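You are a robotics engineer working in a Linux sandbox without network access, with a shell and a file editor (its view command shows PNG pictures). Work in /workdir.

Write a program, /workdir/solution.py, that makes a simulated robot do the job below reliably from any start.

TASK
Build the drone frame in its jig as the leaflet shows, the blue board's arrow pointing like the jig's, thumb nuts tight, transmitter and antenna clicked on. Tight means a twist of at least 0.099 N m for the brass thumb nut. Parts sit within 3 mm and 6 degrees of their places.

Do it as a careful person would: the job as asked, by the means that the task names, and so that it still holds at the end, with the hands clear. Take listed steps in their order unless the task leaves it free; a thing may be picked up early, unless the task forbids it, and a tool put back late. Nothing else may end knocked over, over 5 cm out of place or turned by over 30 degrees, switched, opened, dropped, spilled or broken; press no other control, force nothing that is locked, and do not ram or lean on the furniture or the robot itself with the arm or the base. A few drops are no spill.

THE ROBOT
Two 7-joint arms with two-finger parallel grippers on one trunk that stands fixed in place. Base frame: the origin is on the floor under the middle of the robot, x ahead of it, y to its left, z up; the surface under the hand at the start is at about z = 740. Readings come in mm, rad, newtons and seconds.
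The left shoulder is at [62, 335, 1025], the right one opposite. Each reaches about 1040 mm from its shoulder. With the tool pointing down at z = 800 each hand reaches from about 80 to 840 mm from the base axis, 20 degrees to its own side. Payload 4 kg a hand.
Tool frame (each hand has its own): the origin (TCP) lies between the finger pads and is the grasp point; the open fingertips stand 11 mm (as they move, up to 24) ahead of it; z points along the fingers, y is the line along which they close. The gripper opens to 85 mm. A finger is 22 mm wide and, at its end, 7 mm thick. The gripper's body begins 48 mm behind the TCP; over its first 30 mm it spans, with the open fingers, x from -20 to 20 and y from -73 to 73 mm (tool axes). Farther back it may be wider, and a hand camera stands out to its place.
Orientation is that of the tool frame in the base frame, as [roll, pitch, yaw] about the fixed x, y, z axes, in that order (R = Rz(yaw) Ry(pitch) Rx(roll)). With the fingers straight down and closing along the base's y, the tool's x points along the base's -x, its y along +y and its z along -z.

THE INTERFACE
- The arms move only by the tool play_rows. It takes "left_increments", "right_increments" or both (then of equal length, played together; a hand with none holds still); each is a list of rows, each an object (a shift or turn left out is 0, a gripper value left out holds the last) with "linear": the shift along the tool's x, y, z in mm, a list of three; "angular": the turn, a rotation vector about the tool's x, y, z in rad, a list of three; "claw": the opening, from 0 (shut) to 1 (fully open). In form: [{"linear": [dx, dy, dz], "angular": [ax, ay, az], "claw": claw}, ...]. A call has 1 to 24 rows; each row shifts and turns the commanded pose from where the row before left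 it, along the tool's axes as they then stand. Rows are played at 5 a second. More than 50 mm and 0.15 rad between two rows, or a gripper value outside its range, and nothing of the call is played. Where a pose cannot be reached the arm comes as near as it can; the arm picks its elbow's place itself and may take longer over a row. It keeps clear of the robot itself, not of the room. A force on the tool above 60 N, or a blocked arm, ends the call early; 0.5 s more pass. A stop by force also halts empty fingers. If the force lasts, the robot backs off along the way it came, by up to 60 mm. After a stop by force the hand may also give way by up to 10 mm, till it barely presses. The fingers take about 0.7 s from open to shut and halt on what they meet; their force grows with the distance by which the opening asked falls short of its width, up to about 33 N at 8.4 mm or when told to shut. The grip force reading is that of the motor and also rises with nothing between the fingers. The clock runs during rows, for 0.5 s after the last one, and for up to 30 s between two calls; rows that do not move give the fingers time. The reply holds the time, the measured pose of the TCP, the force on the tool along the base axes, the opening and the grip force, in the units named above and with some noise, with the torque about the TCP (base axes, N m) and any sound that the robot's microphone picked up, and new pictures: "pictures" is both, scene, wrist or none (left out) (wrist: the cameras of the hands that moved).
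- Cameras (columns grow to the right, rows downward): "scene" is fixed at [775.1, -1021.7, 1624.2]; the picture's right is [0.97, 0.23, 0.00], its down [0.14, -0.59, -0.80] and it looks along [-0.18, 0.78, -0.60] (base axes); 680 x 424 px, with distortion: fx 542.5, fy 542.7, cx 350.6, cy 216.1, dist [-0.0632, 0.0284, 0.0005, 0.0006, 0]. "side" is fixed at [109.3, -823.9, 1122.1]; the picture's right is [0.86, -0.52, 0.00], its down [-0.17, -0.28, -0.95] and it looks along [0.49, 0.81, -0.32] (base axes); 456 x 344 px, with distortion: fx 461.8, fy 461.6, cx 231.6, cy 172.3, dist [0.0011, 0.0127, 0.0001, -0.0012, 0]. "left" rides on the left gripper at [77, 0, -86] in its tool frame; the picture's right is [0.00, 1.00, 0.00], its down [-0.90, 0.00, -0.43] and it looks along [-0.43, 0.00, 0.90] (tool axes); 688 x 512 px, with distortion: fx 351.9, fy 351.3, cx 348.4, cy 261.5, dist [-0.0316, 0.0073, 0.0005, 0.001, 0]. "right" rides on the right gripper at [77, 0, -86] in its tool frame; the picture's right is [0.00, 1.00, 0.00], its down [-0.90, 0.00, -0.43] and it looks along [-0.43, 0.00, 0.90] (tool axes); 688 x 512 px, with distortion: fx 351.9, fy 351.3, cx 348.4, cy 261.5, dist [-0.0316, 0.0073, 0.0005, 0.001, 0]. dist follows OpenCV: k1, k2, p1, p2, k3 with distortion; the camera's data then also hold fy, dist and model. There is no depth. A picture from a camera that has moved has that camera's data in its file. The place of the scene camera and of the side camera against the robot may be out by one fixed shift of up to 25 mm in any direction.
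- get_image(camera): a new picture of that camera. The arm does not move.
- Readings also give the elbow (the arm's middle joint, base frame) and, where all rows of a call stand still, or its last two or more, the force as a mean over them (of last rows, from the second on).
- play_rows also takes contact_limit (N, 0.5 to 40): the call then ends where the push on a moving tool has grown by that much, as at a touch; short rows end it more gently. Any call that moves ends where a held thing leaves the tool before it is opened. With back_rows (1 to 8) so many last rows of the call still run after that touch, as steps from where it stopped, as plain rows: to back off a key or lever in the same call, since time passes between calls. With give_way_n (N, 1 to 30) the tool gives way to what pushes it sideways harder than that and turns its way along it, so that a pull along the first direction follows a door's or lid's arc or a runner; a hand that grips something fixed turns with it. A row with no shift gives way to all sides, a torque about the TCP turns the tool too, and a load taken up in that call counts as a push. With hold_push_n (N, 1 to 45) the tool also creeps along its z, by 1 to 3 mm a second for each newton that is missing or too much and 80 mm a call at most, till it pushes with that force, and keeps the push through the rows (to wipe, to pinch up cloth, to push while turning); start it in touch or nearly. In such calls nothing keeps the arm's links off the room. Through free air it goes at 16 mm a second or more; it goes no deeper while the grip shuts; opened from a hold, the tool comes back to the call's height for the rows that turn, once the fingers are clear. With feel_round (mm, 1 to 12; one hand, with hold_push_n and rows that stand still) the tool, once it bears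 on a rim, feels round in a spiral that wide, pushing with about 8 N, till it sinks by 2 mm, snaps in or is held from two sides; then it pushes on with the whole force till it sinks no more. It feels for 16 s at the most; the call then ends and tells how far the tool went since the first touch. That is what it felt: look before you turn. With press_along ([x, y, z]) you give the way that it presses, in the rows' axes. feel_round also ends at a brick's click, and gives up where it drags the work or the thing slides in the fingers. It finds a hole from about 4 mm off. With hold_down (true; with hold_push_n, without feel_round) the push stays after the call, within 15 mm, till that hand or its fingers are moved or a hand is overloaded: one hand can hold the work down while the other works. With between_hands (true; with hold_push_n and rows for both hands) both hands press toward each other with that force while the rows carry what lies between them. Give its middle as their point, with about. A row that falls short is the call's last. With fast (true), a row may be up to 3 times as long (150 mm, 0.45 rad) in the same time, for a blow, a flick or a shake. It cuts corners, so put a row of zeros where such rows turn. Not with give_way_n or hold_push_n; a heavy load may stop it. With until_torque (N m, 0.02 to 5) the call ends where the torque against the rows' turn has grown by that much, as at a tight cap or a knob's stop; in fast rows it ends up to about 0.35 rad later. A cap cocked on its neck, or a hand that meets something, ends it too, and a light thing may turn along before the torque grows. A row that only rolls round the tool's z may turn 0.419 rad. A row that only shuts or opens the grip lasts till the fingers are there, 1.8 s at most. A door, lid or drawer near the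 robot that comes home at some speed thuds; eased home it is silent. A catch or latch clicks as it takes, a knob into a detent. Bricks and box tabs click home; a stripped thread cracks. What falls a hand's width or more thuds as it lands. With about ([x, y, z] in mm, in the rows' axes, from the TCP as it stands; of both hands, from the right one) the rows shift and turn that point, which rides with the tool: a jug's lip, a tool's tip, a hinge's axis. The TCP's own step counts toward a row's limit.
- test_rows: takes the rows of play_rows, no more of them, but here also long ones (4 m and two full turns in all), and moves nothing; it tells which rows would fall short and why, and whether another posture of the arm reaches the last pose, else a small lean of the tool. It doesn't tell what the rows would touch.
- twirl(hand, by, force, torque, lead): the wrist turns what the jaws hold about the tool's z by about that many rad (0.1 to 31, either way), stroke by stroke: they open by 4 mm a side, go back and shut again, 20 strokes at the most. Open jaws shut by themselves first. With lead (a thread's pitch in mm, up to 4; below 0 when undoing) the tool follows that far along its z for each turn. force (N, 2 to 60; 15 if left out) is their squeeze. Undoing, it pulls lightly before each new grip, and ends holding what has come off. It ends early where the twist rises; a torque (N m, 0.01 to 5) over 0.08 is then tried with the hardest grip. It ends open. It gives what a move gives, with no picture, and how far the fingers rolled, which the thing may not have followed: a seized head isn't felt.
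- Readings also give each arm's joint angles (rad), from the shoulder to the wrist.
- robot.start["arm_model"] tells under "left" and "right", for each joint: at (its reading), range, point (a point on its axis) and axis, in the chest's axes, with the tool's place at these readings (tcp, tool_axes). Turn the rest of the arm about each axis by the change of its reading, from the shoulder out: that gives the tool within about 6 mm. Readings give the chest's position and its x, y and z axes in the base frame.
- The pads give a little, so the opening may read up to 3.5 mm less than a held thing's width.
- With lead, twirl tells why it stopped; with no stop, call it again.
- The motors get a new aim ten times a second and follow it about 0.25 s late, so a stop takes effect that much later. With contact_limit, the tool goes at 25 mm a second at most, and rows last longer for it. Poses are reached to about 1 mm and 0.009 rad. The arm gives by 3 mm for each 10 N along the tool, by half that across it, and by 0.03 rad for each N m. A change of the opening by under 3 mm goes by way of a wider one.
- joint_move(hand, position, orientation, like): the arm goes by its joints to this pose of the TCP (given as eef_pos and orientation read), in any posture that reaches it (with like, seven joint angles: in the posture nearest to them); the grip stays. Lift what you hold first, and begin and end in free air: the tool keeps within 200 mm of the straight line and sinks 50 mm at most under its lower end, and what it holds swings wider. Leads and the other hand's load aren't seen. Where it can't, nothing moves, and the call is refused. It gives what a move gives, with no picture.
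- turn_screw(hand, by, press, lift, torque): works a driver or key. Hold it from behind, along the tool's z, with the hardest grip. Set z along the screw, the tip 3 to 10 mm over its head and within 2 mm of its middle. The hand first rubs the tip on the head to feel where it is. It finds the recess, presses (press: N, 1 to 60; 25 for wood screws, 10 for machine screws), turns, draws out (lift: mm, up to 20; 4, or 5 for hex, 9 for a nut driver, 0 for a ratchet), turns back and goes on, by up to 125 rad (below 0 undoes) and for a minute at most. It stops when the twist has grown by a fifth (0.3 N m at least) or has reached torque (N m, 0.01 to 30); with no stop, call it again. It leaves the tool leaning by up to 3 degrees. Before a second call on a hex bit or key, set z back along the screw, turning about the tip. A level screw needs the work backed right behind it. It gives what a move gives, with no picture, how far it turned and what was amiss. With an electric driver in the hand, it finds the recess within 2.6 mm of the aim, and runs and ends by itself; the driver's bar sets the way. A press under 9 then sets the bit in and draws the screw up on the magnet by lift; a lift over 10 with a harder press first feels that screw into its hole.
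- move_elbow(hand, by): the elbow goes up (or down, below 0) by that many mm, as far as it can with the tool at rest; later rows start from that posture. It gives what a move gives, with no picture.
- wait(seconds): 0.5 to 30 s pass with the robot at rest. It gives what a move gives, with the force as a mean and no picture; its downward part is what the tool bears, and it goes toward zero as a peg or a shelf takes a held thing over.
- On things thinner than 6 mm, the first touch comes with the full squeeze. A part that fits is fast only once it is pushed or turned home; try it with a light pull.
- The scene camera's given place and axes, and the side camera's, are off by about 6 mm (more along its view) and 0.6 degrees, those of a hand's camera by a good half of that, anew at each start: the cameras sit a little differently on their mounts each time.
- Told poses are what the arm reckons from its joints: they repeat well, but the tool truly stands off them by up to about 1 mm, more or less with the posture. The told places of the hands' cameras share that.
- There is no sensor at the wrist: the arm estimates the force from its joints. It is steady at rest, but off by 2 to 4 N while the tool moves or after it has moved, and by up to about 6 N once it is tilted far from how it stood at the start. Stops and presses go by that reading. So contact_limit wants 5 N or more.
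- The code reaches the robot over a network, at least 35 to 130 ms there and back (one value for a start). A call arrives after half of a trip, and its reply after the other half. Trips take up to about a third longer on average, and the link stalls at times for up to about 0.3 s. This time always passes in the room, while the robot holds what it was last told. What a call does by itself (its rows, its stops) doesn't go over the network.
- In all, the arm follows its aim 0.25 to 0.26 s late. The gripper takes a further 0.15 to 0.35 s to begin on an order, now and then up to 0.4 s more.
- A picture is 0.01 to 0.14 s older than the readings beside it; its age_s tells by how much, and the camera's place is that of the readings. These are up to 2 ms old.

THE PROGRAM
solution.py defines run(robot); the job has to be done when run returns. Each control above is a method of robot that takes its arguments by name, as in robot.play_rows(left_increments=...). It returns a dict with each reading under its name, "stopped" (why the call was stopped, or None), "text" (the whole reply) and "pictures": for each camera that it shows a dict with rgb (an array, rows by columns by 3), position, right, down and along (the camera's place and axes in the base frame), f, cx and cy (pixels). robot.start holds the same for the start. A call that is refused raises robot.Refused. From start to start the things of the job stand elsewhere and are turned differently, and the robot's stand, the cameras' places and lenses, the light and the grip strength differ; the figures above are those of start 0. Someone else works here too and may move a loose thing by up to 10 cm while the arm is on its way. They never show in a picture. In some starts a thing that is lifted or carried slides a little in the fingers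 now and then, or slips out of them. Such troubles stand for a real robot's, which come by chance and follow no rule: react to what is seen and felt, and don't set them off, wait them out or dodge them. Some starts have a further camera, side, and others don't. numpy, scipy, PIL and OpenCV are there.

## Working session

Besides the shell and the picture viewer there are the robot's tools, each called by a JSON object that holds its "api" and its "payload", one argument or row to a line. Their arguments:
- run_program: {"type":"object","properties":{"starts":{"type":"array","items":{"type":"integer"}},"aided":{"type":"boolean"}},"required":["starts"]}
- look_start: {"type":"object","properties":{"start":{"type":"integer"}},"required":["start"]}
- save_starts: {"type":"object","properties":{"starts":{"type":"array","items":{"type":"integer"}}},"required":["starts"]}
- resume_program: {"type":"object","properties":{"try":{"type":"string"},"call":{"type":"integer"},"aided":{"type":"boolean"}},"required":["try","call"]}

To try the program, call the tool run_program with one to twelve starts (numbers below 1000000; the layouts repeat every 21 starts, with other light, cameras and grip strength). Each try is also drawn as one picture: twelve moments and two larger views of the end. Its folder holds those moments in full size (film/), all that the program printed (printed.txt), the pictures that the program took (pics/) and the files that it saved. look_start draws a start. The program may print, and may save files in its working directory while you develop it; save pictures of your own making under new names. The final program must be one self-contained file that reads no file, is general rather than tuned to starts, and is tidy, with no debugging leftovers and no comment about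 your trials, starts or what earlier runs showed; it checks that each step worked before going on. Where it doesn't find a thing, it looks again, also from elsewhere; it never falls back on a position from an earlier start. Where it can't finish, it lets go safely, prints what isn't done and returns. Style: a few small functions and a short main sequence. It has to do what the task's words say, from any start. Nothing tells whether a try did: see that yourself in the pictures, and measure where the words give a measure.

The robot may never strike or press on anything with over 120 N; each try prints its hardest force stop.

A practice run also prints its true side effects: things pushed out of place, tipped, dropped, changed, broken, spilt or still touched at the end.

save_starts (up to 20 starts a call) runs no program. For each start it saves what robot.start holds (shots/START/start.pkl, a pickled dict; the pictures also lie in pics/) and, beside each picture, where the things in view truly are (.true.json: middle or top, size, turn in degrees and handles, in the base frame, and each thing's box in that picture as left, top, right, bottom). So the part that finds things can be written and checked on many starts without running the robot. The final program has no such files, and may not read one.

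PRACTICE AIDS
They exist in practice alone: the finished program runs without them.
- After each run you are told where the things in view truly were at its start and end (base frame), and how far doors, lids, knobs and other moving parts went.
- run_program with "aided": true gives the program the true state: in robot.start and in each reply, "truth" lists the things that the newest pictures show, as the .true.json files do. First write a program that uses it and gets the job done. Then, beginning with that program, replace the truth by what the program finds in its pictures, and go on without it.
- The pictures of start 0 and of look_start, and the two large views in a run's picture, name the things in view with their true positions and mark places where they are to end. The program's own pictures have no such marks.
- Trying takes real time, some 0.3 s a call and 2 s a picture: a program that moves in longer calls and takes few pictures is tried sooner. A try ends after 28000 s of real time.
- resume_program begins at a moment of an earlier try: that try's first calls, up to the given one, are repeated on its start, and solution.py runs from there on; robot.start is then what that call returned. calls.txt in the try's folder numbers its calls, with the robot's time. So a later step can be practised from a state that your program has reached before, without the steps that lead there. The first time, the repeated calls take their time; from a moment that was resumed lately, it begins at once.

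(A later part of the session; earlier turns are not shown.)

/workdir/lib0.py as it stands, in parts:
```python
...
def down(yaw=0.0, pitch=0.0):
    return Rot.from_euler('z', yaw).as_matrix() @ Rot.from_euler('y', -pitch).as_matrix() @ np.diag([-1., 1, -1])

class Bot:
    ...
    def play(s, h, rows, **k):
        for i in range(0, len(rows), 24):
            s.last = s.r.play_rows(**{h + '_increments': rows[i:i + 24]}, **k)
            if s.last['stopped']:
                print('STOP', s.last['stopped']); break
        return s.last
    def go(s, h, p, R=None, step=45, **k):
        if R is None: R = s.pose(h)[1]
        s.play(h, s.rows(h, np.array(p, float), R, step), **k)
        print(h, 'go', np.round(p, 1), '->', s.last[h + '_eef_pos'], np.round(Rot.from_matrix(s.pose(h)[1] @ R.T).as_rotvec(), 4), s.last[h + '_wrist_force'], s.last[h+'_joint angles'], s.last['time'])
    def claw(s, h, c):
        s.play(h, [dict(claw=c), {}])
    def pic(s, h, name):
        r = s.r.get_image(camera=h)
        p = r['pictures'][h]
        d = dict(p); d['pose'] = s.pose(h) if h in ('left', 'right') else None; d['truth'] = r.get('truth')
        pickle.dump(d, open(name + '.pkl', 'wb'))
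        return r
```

View /workdir/view/b.png

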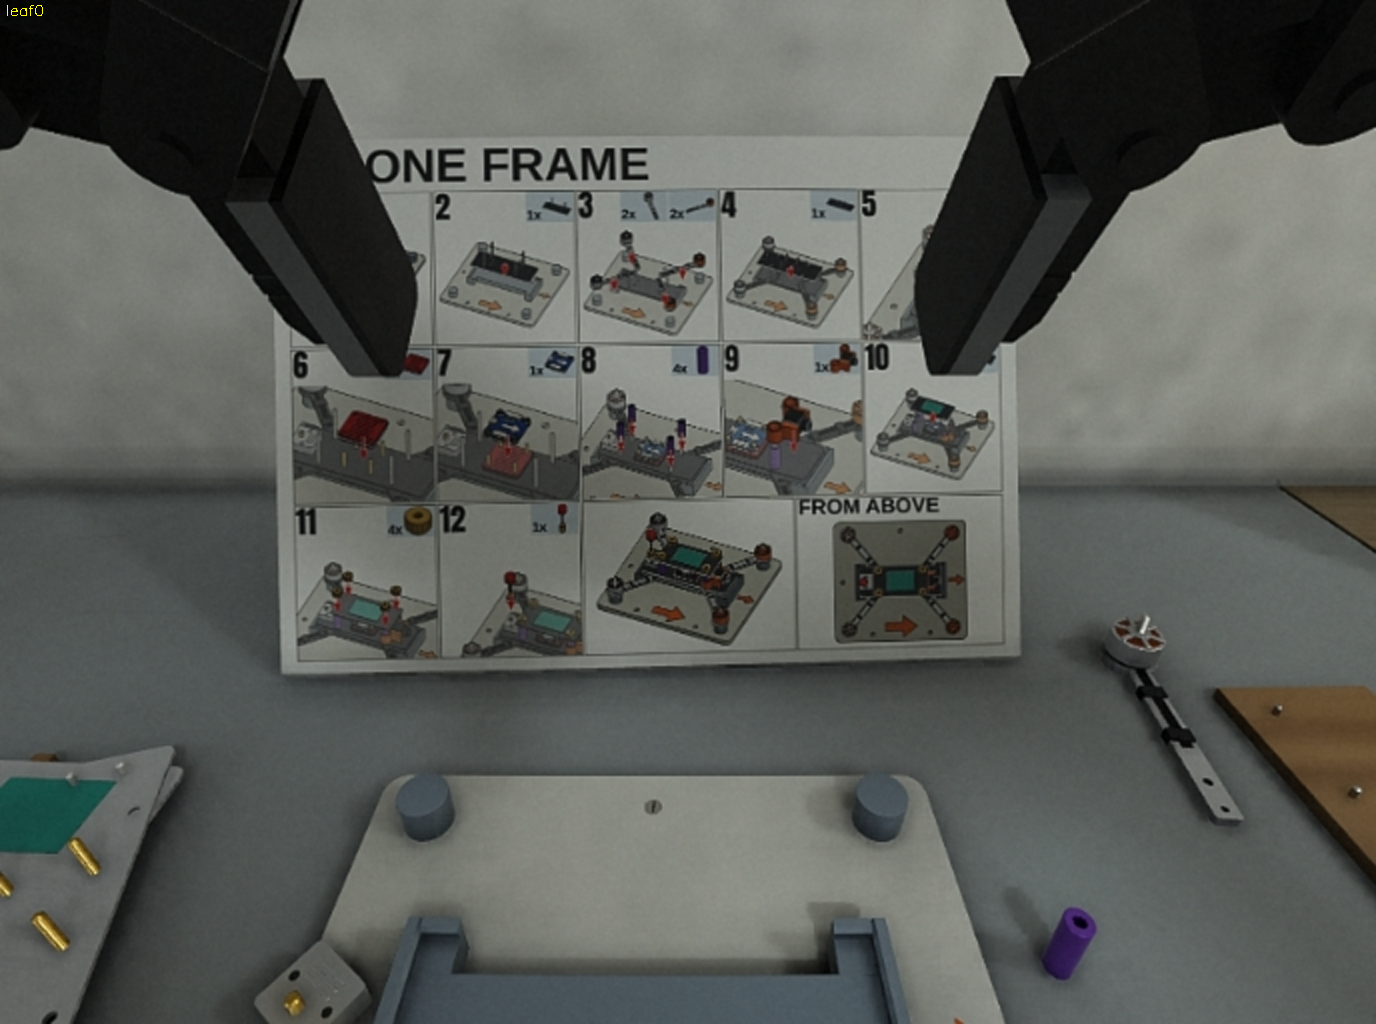

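View /workdir/view/a.png

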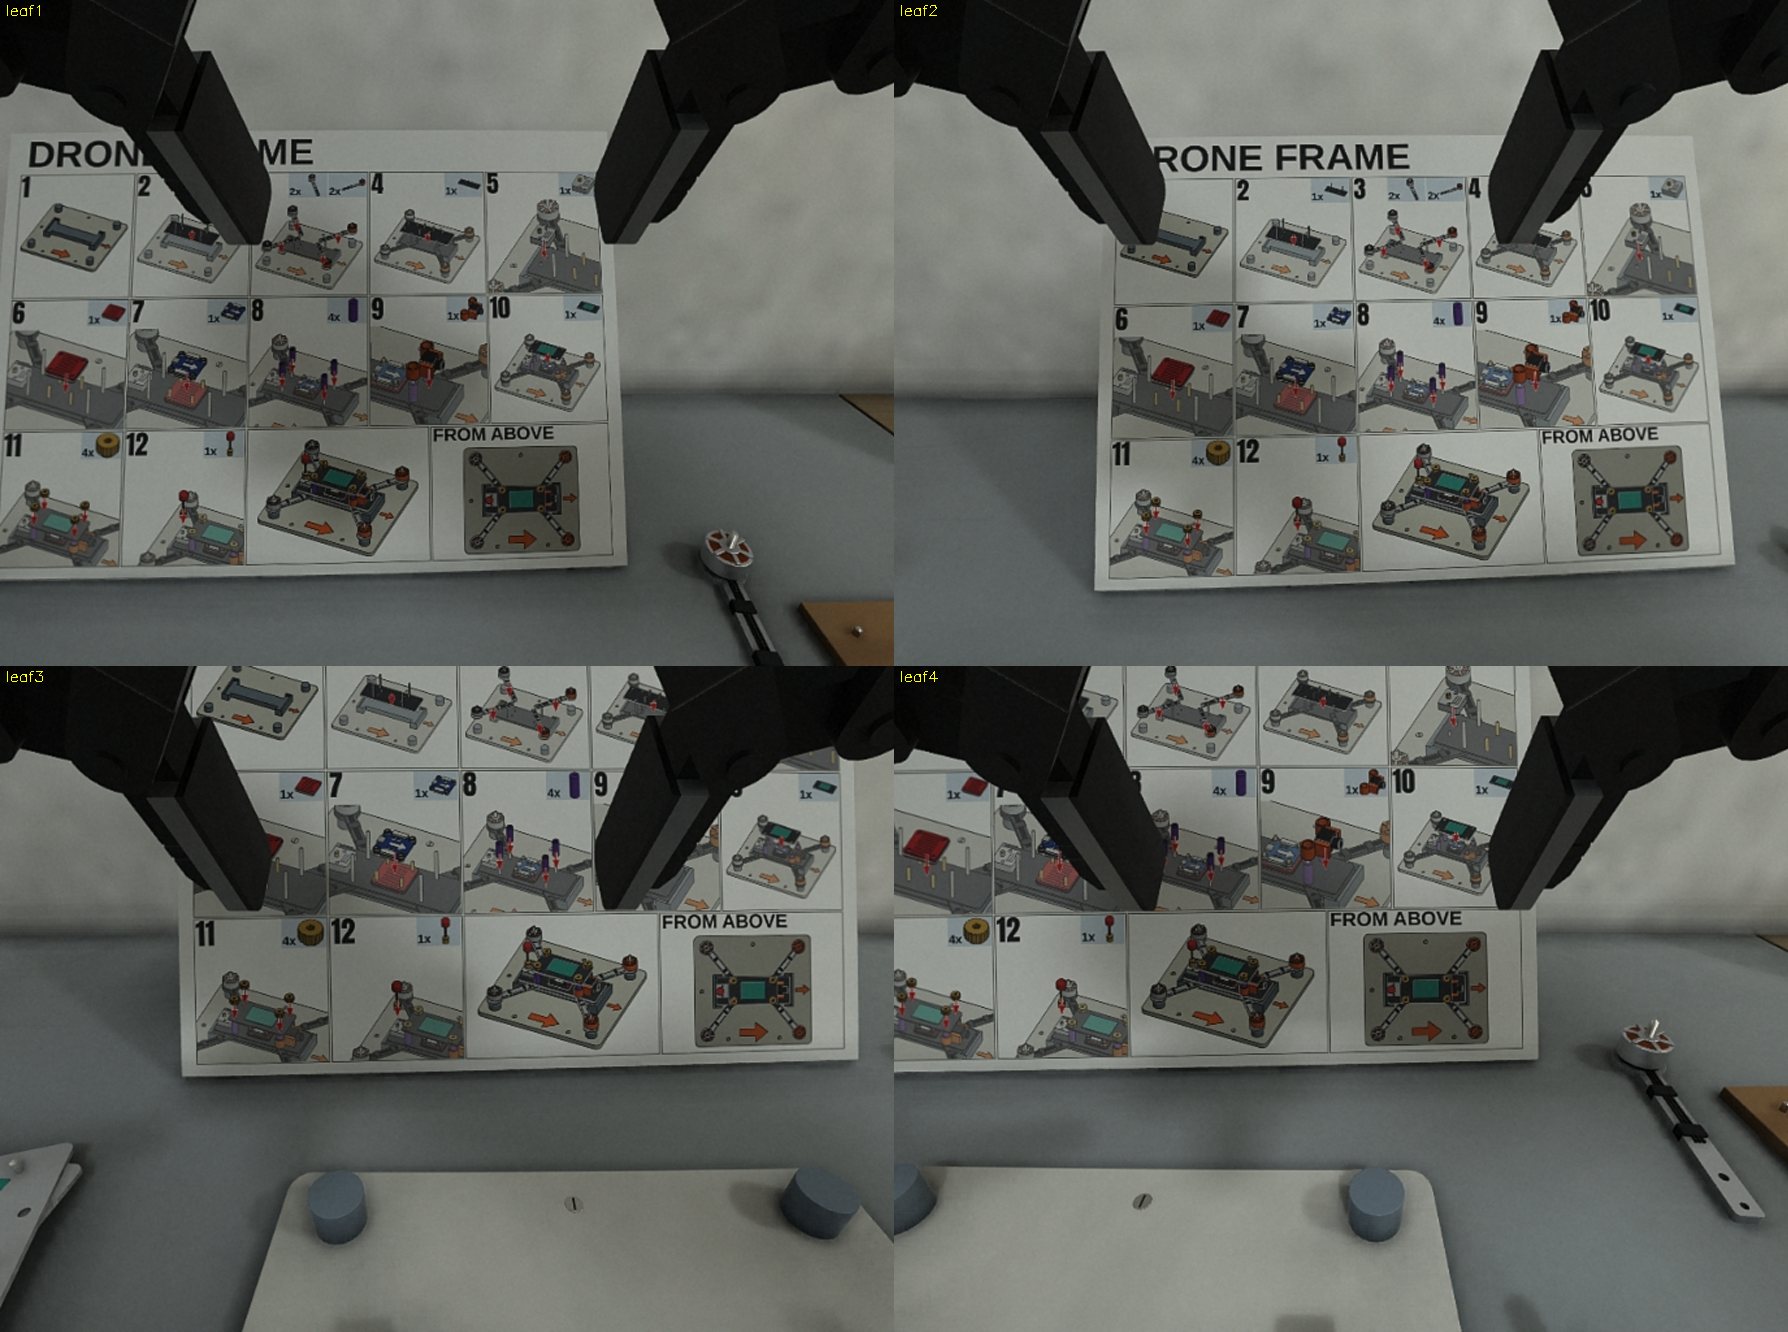

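View /workdir/view/sheet4.png

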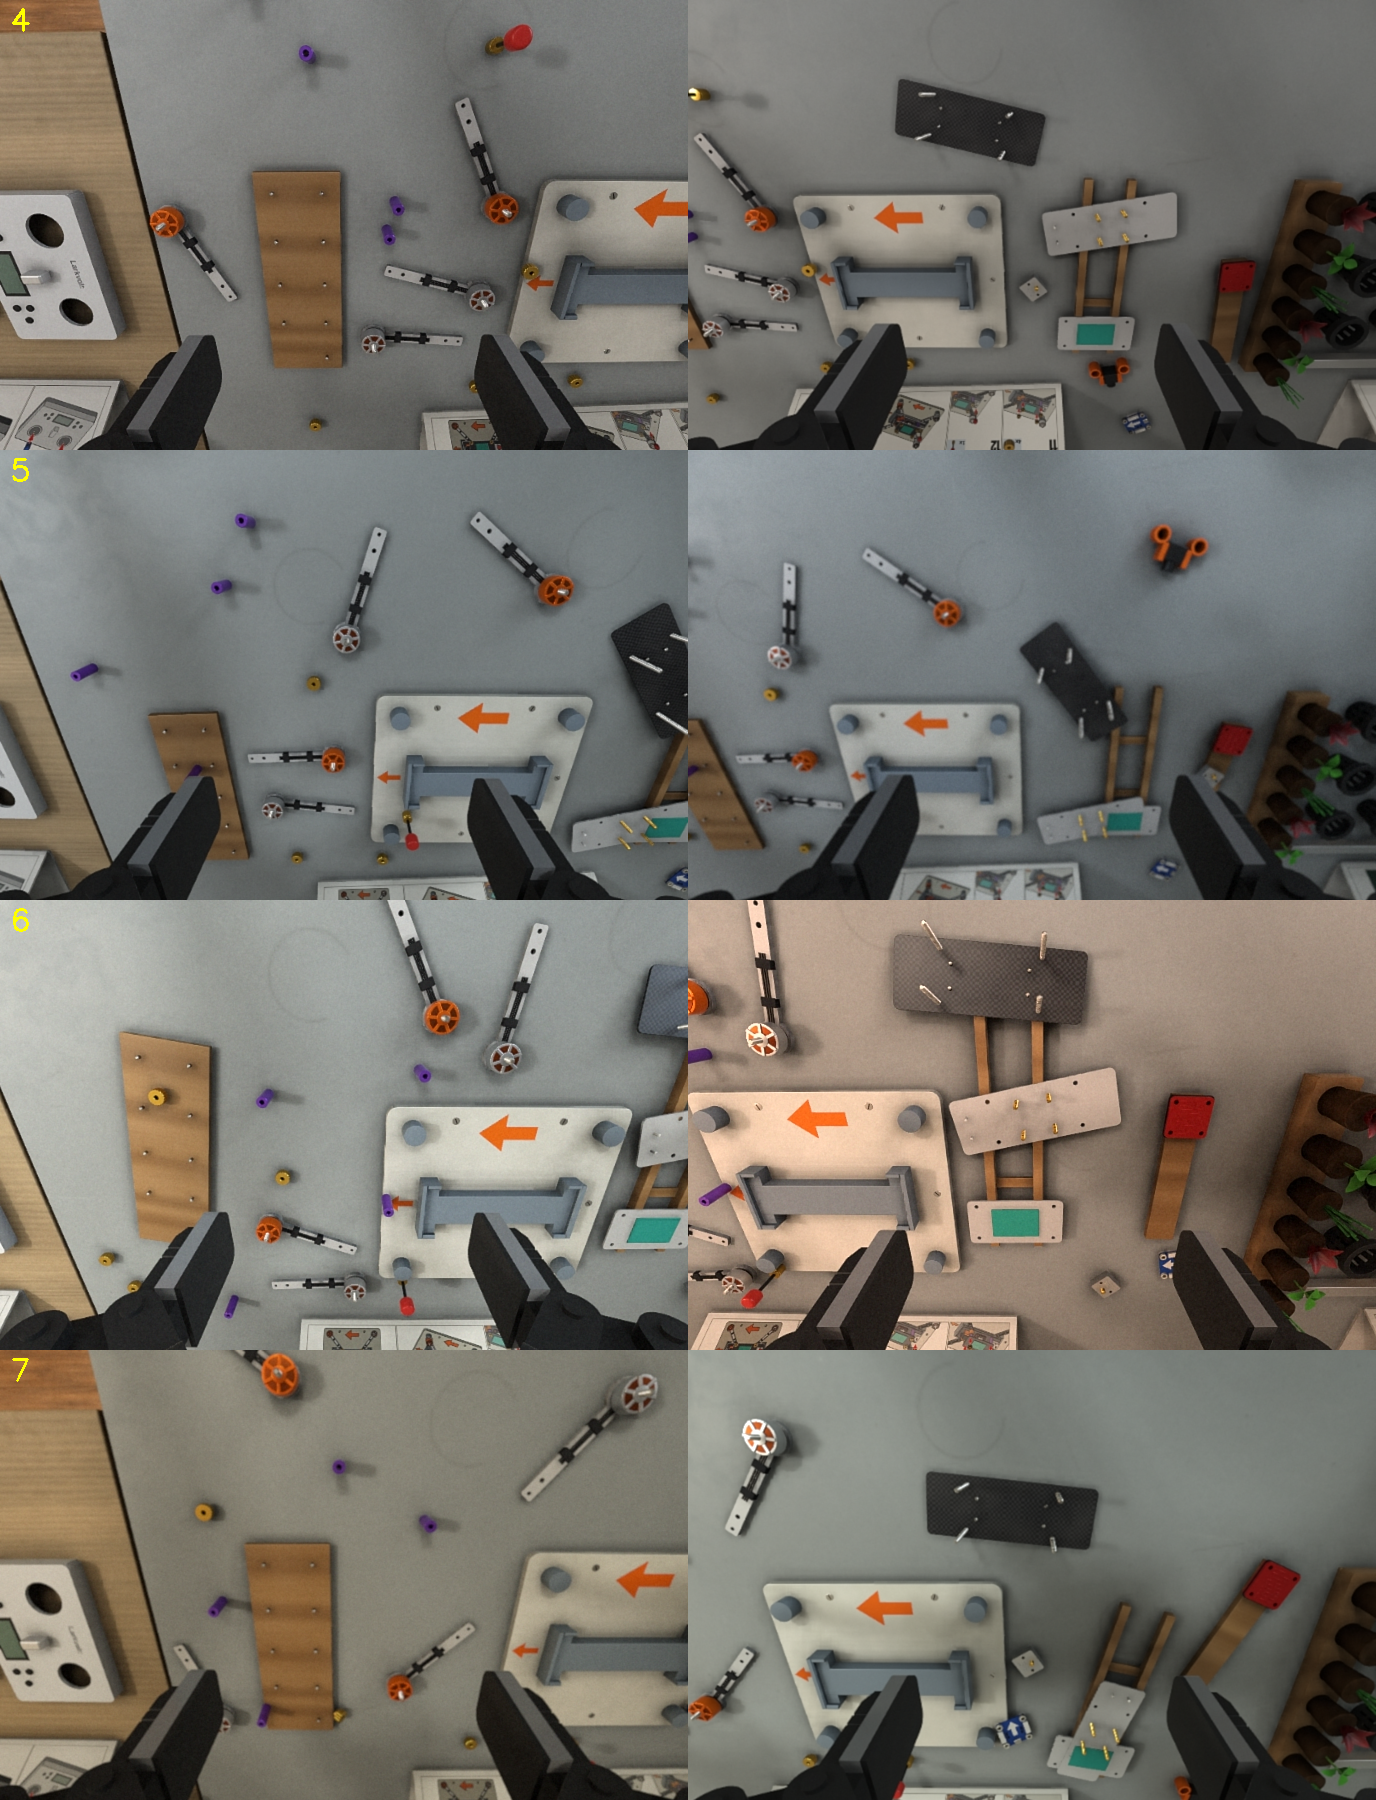

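View /workdir/view/sheet8.png

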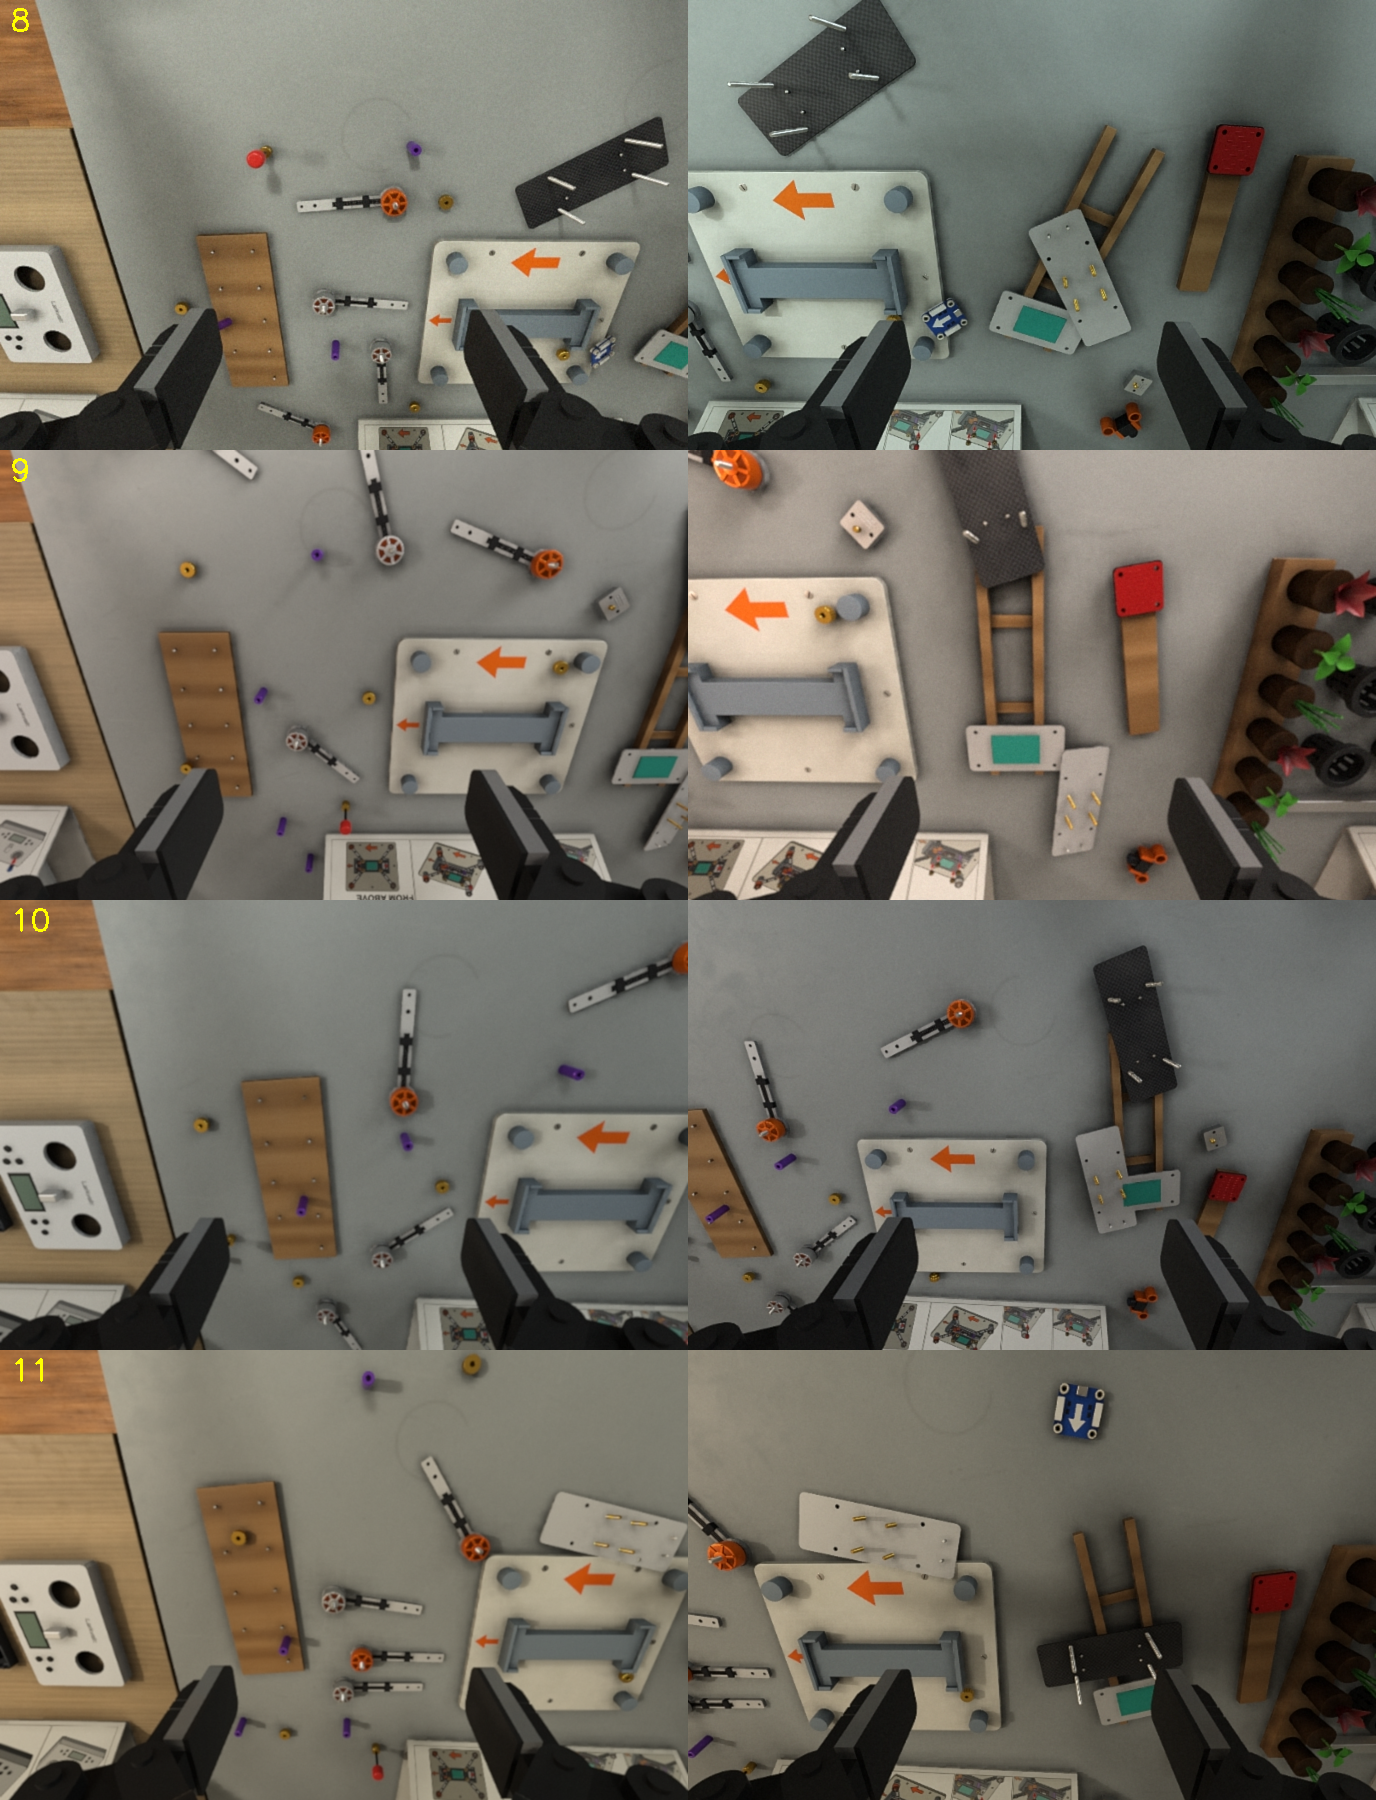

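View /workdir/view/sheet12.png

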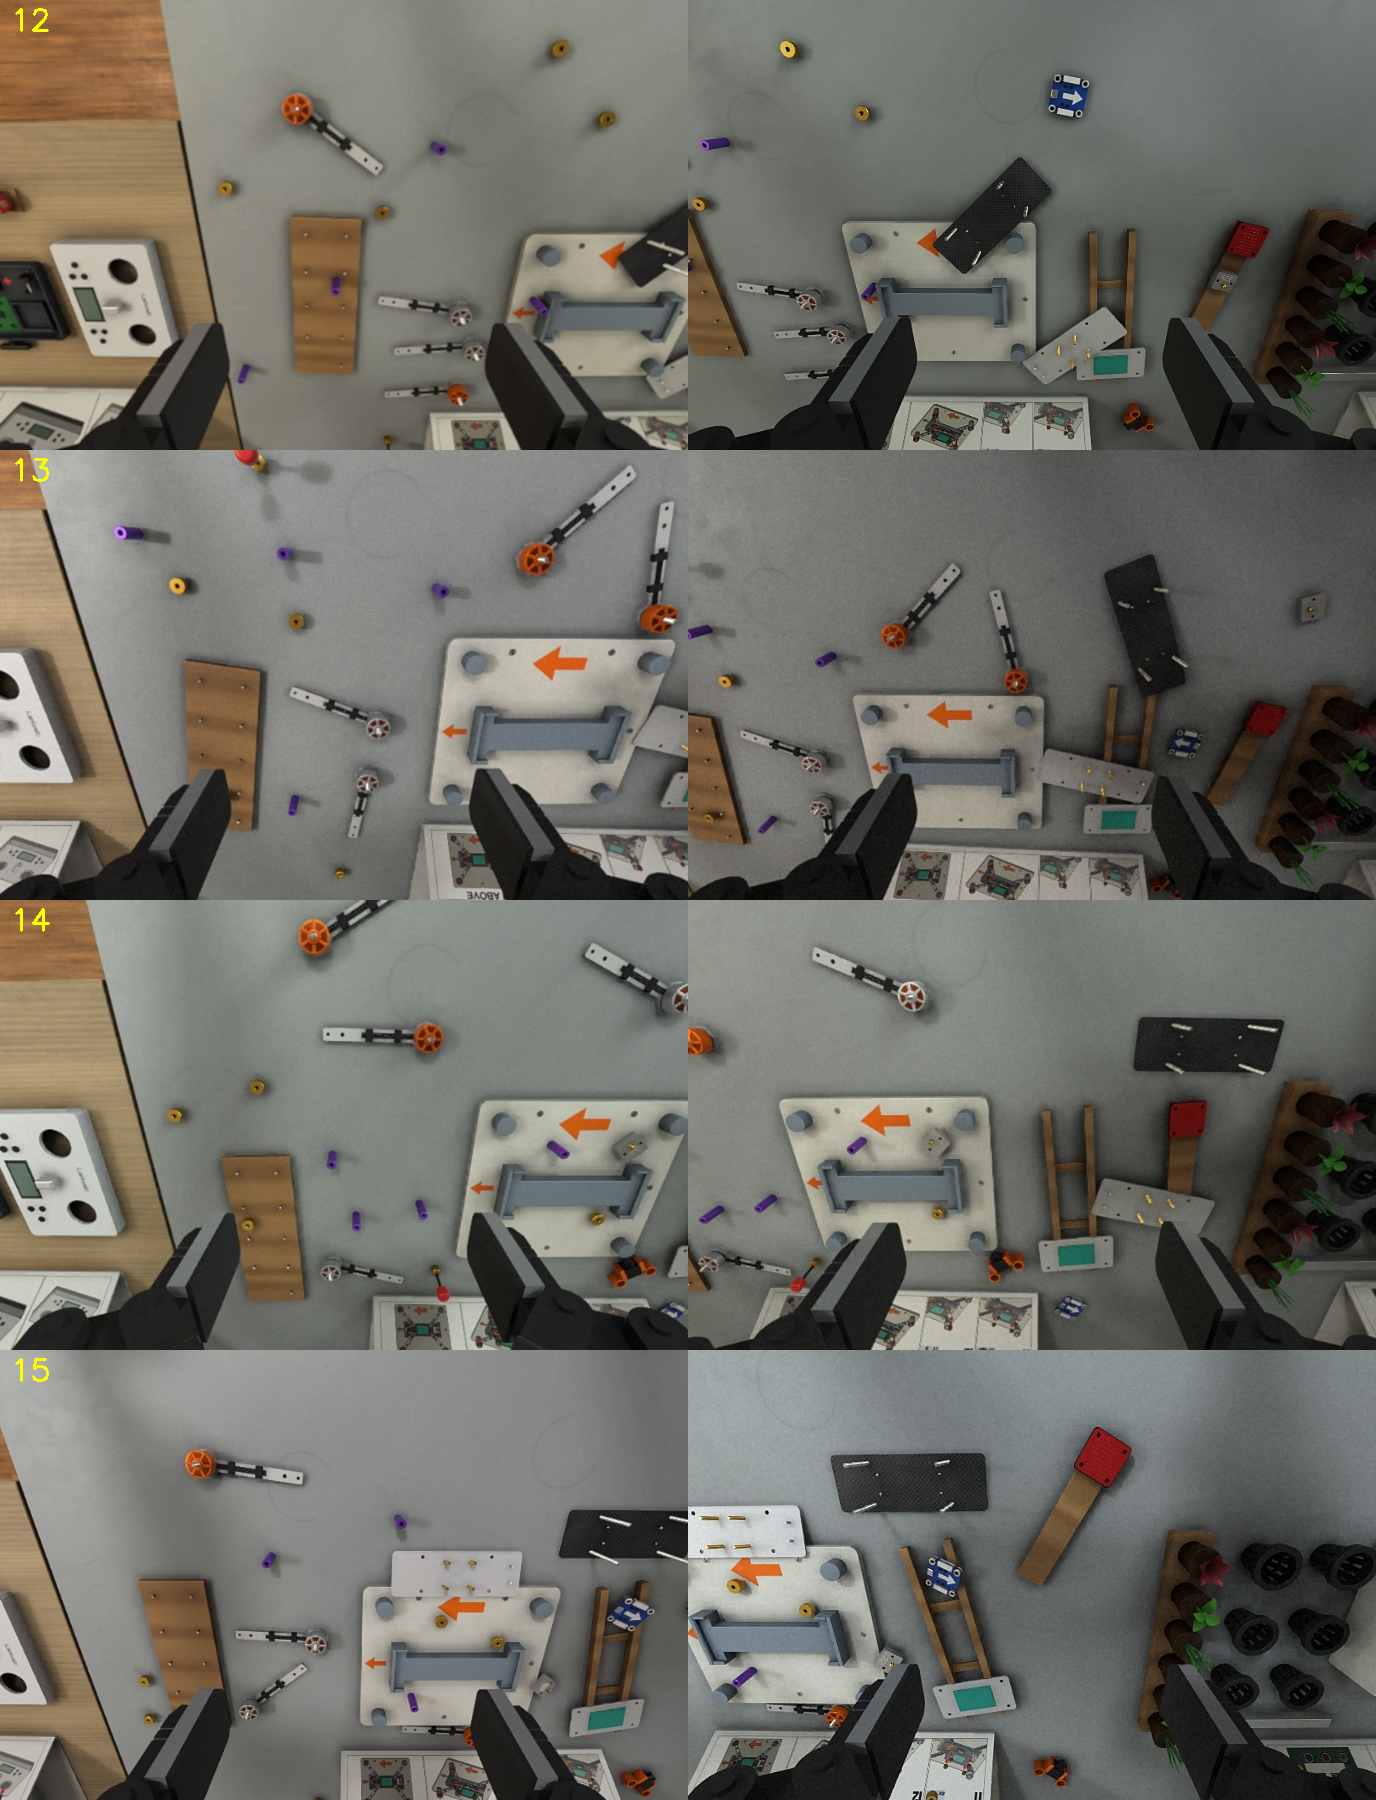

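View /workdir/view/sheet16.png

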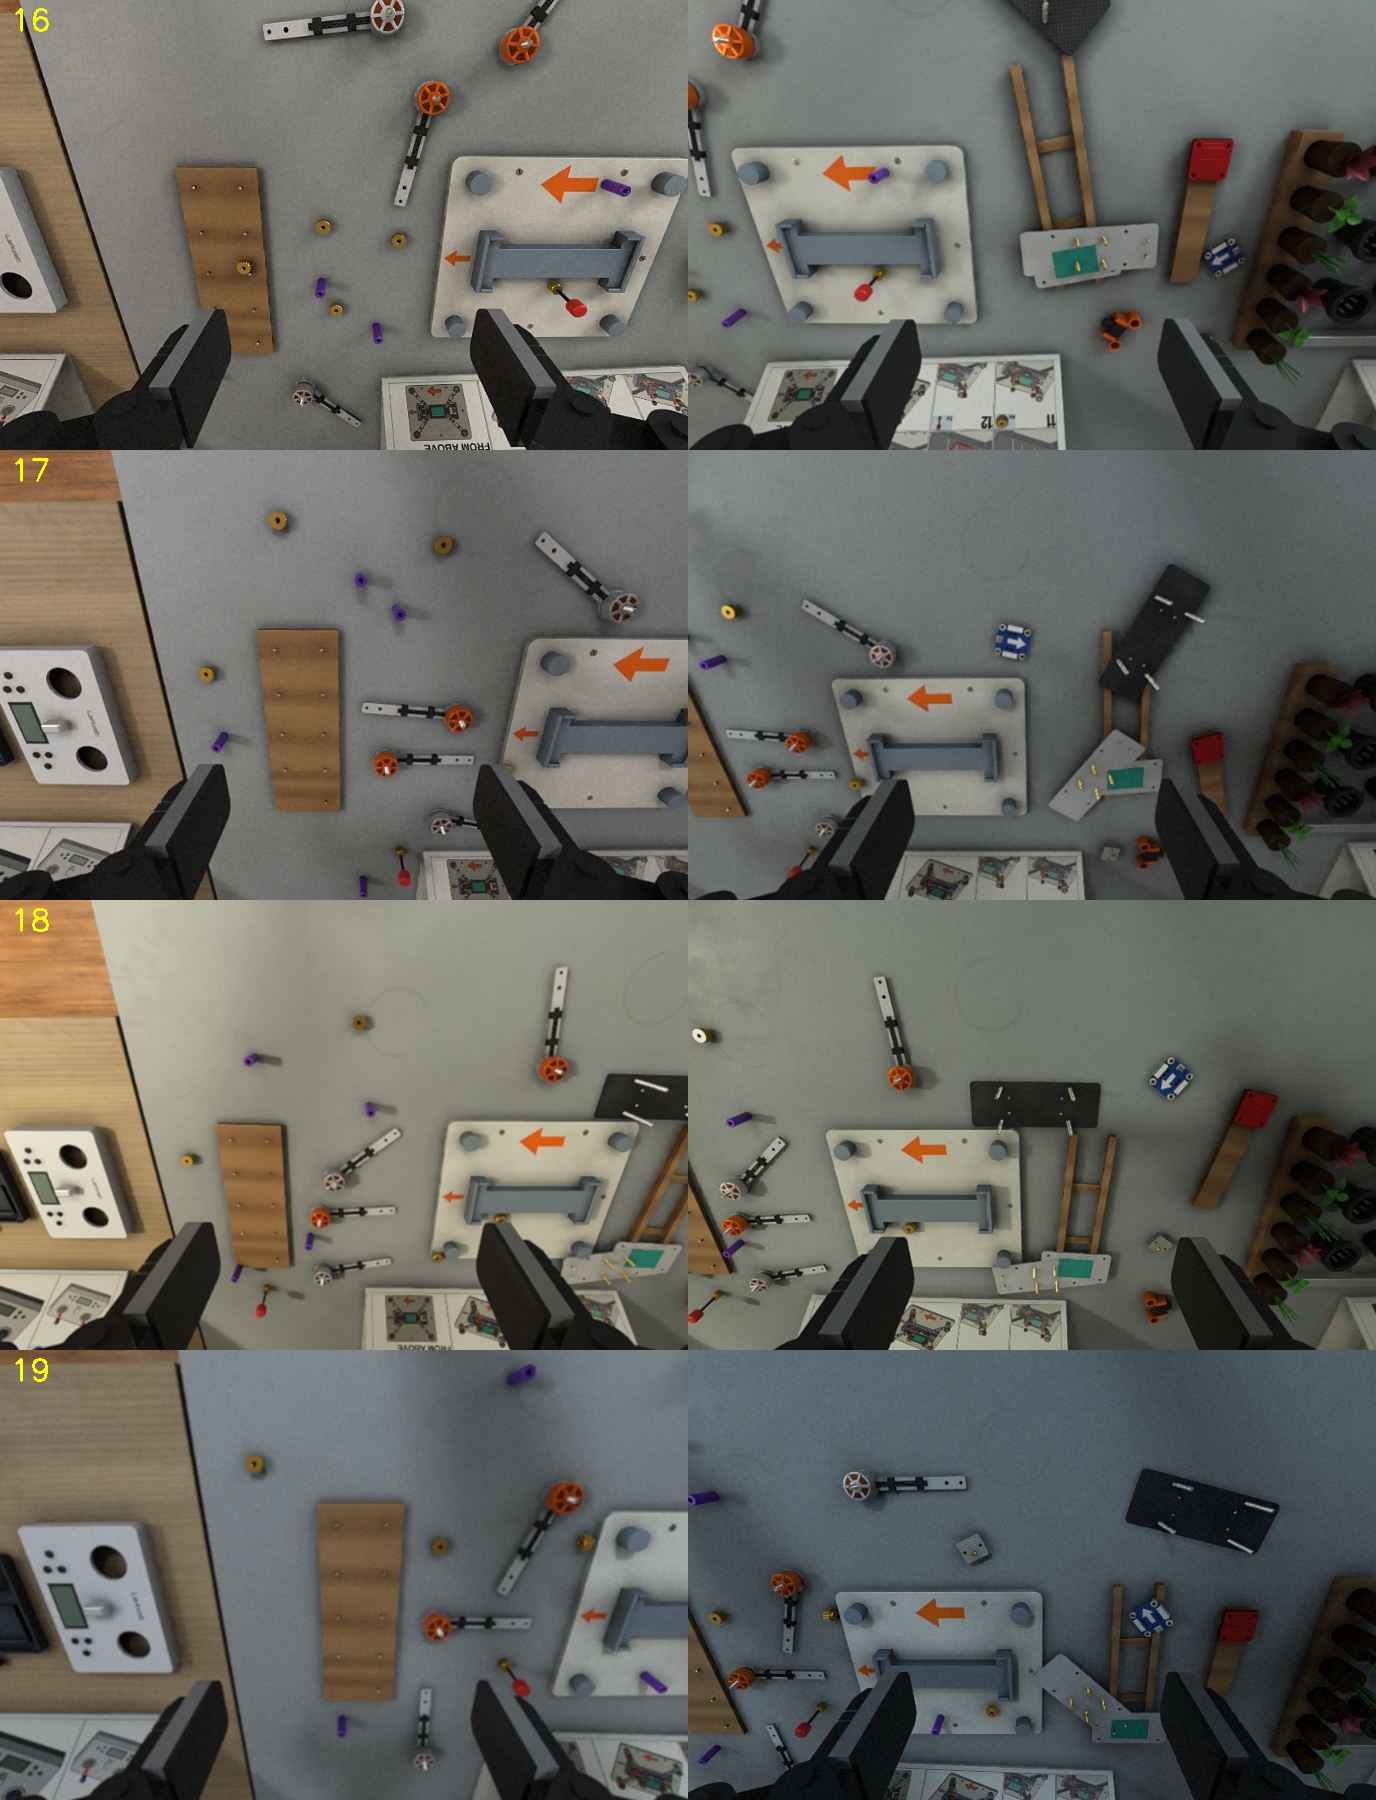

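{"api": "save_starts", "payload": {
  "starts": [21,22,23,24,25,42]
}}

```text
shots/21: start.pkl, pics/000_scene.true.json, pics/000_right.true.json, pics/000_left.true.json, pics/000_side.true.json
shots/22: start.pkl, pics/000_scene.true.json, pics/000_right.true.json, pics/000_left.true.json, pics/000_side.true.json
shots/23: start.pkl, pics/000_scene.true.json, pics/000_right.true.json, pics/000_left.true.json, pics/000_side.true.json
shots/24: start.pkl, pics/000_scene.true.json, pics/000_right.true.json, pics/000_left.true.json, pics/000_side.true.json
shots/25: start.pkl, pics/000_scene.true.json, pics/000_right.true.json, pics/000_left.true.json, pics/000_side.true.json
shots/42: start.pkl, pics/000_scene.true.json, pics/000_right.true.json, pics/000_left.true.json, pics/000_side.true.json
```

```bash
cd /workdir; cat > truth.py <<'E'
import json,glob
def things(s):
    th={}
    for f in glob.glob(f'/workdir/shots/{s}/pics/*.true.json'):
        for t in json.load(open(f))['things']:
            th[(t['name'],tuple(t['centre']))]=t
    return [th[k] for k in sorted(th)]
E
python3 - <<'E'
from truth import things
import numpy as np, collections
R=collections.defaultdict(list)
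for s in range(20):
    print(s,[(t['name'],t['tilt'],t['centre']) for t in things(s) if t['tilt']>0])
    for t in things(s): R[t['name']].append(t['centre'])
for k,v in R.items(): print(k,len(v),np.min(v,0),np.max(v,0))
for s in (0,21,42,1,22): print(s,[(t['centre'],t['yaw']) for t in things(s)][:6])
E
```

```text
0 [('bottom plate', 4, [419.0, 146.0, 770.0])]
1 [('middle plate', 1, [633.0, 220.0, 765.0])]
2 [('bottom plate', 3, [452.0, 236.0, 770.0]), ('middle plate', 1, [677.0, 335.0, 764.0])]
3 [('bottom plate', 3, [398.0, 135.0, 770.0])]
4 []
5 [('bottom plate', 6, [499.0, 244.0, 772.0])]
6 [('bottom plate', 14, [426.0, 128.0, 771.0])]
7 [('blue flight controller', 17, [722.0, 233.0, 749.0]), ('brass thumb nut', 52, [733.0, -215.0, 747.0])]
8 [('blue flight controller', 22, [689.0, 227.0, 752.0]), ('middle plate', 1, [641.0, 379.0, 765.0]), ('purple spacer', 24, [636.0, -288.0, 764.0])]
9 [('bottom plate', 6, [398.0, 321.0, 773.0]), ('middle plate', 16, [731.0, 417.0, 758.0])]
10 [('middle plate', 1, [585.0, 260.0, 765.0])]
11 [('middle plate', 7, [498.0, 64.0, 757.0])]
12 [('bottom plate', 6, [517.0, 19.0, 773.0]), ('middle plate', 5, [719.0, 130.0, 764.0])]
13 [('bottom plate', 5, [438.0, 294.0, 771.0]), ('middle plate', 2, [647.0, 249.0, 763.0])]
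14 [('middle plate', 1, [676.0, 388.0, 762.0])]
15 [('blue flight controller', 19, [560.0, 271.0, 752.0]), ('middle plate', 12, [507.0, 39.0, 757.0])]
16 [('bottom plate', 4, [320.0, 191.0, 771.0])]
17 [('middle plate', 1, [676.0, 174.0, 765.0])]
18 [('middle plate', 1, [761.0, 112.0, 765.0])]
19 [('blue flight controller', 23, [558.0, 256.0, 753.0]), ('brass thumb nut', 90, [556.0, -137.0, 747.0]), ('middle plate', 3, [683.0, 186.0, 764.0]), ('top plate', 4, [732.0, 249.0, 756.0])]
blue flight controller 20 [326.  61. 744.] [983. 515. 753.]
bottom plate 20 [320.  19. 765.] [634. 423. 777.]
brass thumb nut 40 [ 333. -520.  745.] [810. 138. 754.]
middle plate 20 [394.  39. 751.] [761. 417. 765.]
orange camera 20 [345. 181. 750.] [959. 502. 750.]
orange motor arm 40 [ 275. -523.  757.] [831. 129. 757.]
purple spacer 80 [ 321. -540.  755.] [892.  39. 764.]
red speed controller 20 [435. 313. 754.] [628. 507. 754.]
silver motor arm 40 [ 336. -377.  757.] [865. 178. 757.]
top plate 20 [599. 145. 754.] [764. 372. 756.]
0 [([342.0, 458.0, 744.0], -177.0), ([419.0, 146.0, 770.0], -169.0), ([352.0, -318.0, 745.0], 34.0), ([760.0, -348.0, 745.0], -49.0), ([455.0, 264.0, 751.0], 174.0), ([787.0, 472.0, 750.0], -151.0)]
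21 [([342.0, 458.0, 744.0], -177.0), ([419.0, 146.0, 770.0], -169.0), ([352.0, -318.0, 745.0], 34.0), ([760.0, -348.0, 745.0], -49.0), ([455.0, 264.0, 751.0], 174.0), ([787.0, 472.0, 750.0], -151.0)]
42 [([342.0, 457.0, 744.0], -177.0), ([419.0, 146.0, 770.0], -169.0), ([352.0, -318.0, 745.0], 34.0), ([760.0, -348.0, 745.0], -49.0), ([455.0, 264.0, 751.0], 174.0), ([787.0, 471.0, 750.0], -151.0)]
1 [([749.0, 94.0, 744.0], -64.0), ([382.0, 197.0, 765.0], -47.0), ([397.0, -210.0, 745.0], -46.0), ([638.0, -56.0, 754.0], -69.0), ([633.0, 220.0, 765.0], 23.0), ([793.0, 185.0, 750.0], 8.0)]
22 [([749.0, 94.0, 744.0], -64.0), ([382.0, 197.0, 765.0], -47.0), ([397.0, -210.0, 745.0], -46.0), ([638.0, -56.0, 754.0], -69.0), ([633.0, 220.0, 765.0], 23.0), ([793.0, 185.0, 750.0], 8.0)]
```

```bash
cd /workdir; cat > cam0.py <<'E'
import numpy as np, cv2, pickle
class Cam:
    def __init__(s,p):
        s.p=p; s.rgb=p['rgb']; s.c=np.array(p['position'],float)
        R=np.array([p['right'],p['down'],p['along']],float).T
        u,_,v=np.linalg.svd(R); s.R=u@v
        s.K=np.array([[p['f'],0,p['cx']],[0,p['fy'],p['cy']],[0,0,1]]); s.d=np.array(p['dist'],float)
    def proj(s,X):
        X=(np.atleast_2d(X)-s.c)@s.R
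        return cv2.projectPoints(X.astype(float),np.zeros(3),np.zeros(3),s.K,s.d)[0][:,0]
    def ray(s,uv):
        n=cv2.undistortPoints(np.array(uv,float).reshape(-1,1,2),s.K,s.d)[:,0]
        return np.c_[n,np.ones(len(n))]@s.R.T
    def at(s,uv,z):
        r=s.ray(uv); return s.c+r*((z-s.c[2])/r[:,2:3])
def load(f): return Cam(pickle.load(open(f,'rb')))
def tri(obs):
    A=np.zeros((3,3));b=np.zeros(3)
    for c,uv in obs:
        r=c.ray(uv)[0];r/=np.linalg.norm(r);M=np.eye(3)-np.outer(r,r);A+=M;b+=M@c.c
    return np.linalg.solve(A,b)
E
python3 - <<'E'
from cam0 import *
c=load('runs/003_start2/leaf0.pkl'); c2=load('runs/003_start2/leaf2.pkl'); c1=load('runs/003_start2/leaf1.pkl')
f=lambda u,v,s:(687-u/s,511-v/s)
print(c.at([f(281,673,2),f(1020,657,2),f(427,795,2),f(881,793,2)],740))
print(tri([(c1,f(606,131,1.3)),(c2,f(1692-894,136,1.3))]),tri([(c1,f(627,564,1.3)),(c2,f(1734-894,563,1.3))]))
print(c.at([f(100,490,2),f(1200,487,2)],740))
E
```

```text
[[ 824.15632942  317.29149576  740.        ]
 [ 837.94809098 -112.90989436  740.        ]
 [ 743.7003707   208.21081655  740.        ]
 [ 745.01524841   -7.13257785  740.        ]]
[ 976.49584751 -100.23385225 1007.4348829 ] [ 831.28892799 -107.59259729  747.81257249]
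[[1039.11252708  578.71197224  740.        ]
 [1045.86833046 -357.76182149  740.        ]]
```

```bash
cd /workdir; cat >> lib0.py <<'E'

CAMP=np.array([77.,0,-86]); CAMA=np.array([-0.43,0,0.903])
def view(b,h,target,yaw,pitch,dist,name,aim=0.15):
    R=down(yaw,pitch)
    a=Rot.from_euler('y',aim).as_matrix()@CAMA
    p=np.array(target,float)-R@(CAMP+a*dist)
    b.go(h,p,R)
    b.play(h,[{},{},{}])
    return b.pic(h,name)
E
cat lib0.py > solution.py; cat >> solution.py <<'E'
import time
def run(robot):
    t0=time.time()
    b = Bot(robot)
    h='right'
    b.go('left', [450, 480, 1000], down())
    def leaf(u,v): return np.array([831+145*v-13*(1-u),317-425*u,745+262*v])
    b.go(h,[640,90,1000],down(0,0.6))
    for i,(u,v) in enumerate([(.4,.72),(.8,.72),(.7,.45),(.3,.45),(.3,.17),(.7,.17)]):
        view(b,h,leaf(u,v),0,0.62,155,f'leaf{i}')
    print(time.time()-t0)
    b.go(h,[640,90,900],down())
    # settling test
    for i in range(4):
        r=robot.wait(seconds=0.5); print(r['right_eef_pos'],r['right_orientation'],r['right_wrist_force'])
    b.last=r
    for d in ([0.2,0,0],[0.2,0,0],[0.2,0,0],[-0.2,0,0],[-0.2,0,0],[0,0.3,0],[0,0.3,0],[0,-0.3,0],[0,0,0.3],[0,0,0.3],[0,0,-0.3],[0,0,10],[0,0,0],[0,0,-10],[0,0,0],[30,0,0],[0,0,0],[0,0,0]):
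        r=b.play(h,[dict(linear=d)]); print(d,r['right_eef_pos'],r['right_orientation'],r['right_wrist_force'],r['time'])
    print(time.time()-t0)
    for c in (0.75,0.5,0.25,0.0,1.0):
        b.claw(h,c); b.pic(h,f'claw{c}'); print(c,b.last['right_finger_gap'],b.last['right_grip_force'],b.last['right_eef_pos'])
    J=[628,100,760]
    for i,(yaw,pitch) in enumerate([(0,0),(0,-0.3),(0.8,0.2),(1.5,0),(-0.8,0.2),(-1.6,0),(-2.4,0)]):
        view(b,h,J,yaw,pitch,220,f'jig{i}')
    print(time.time()-t0)
E
```

```text
(no output)
```

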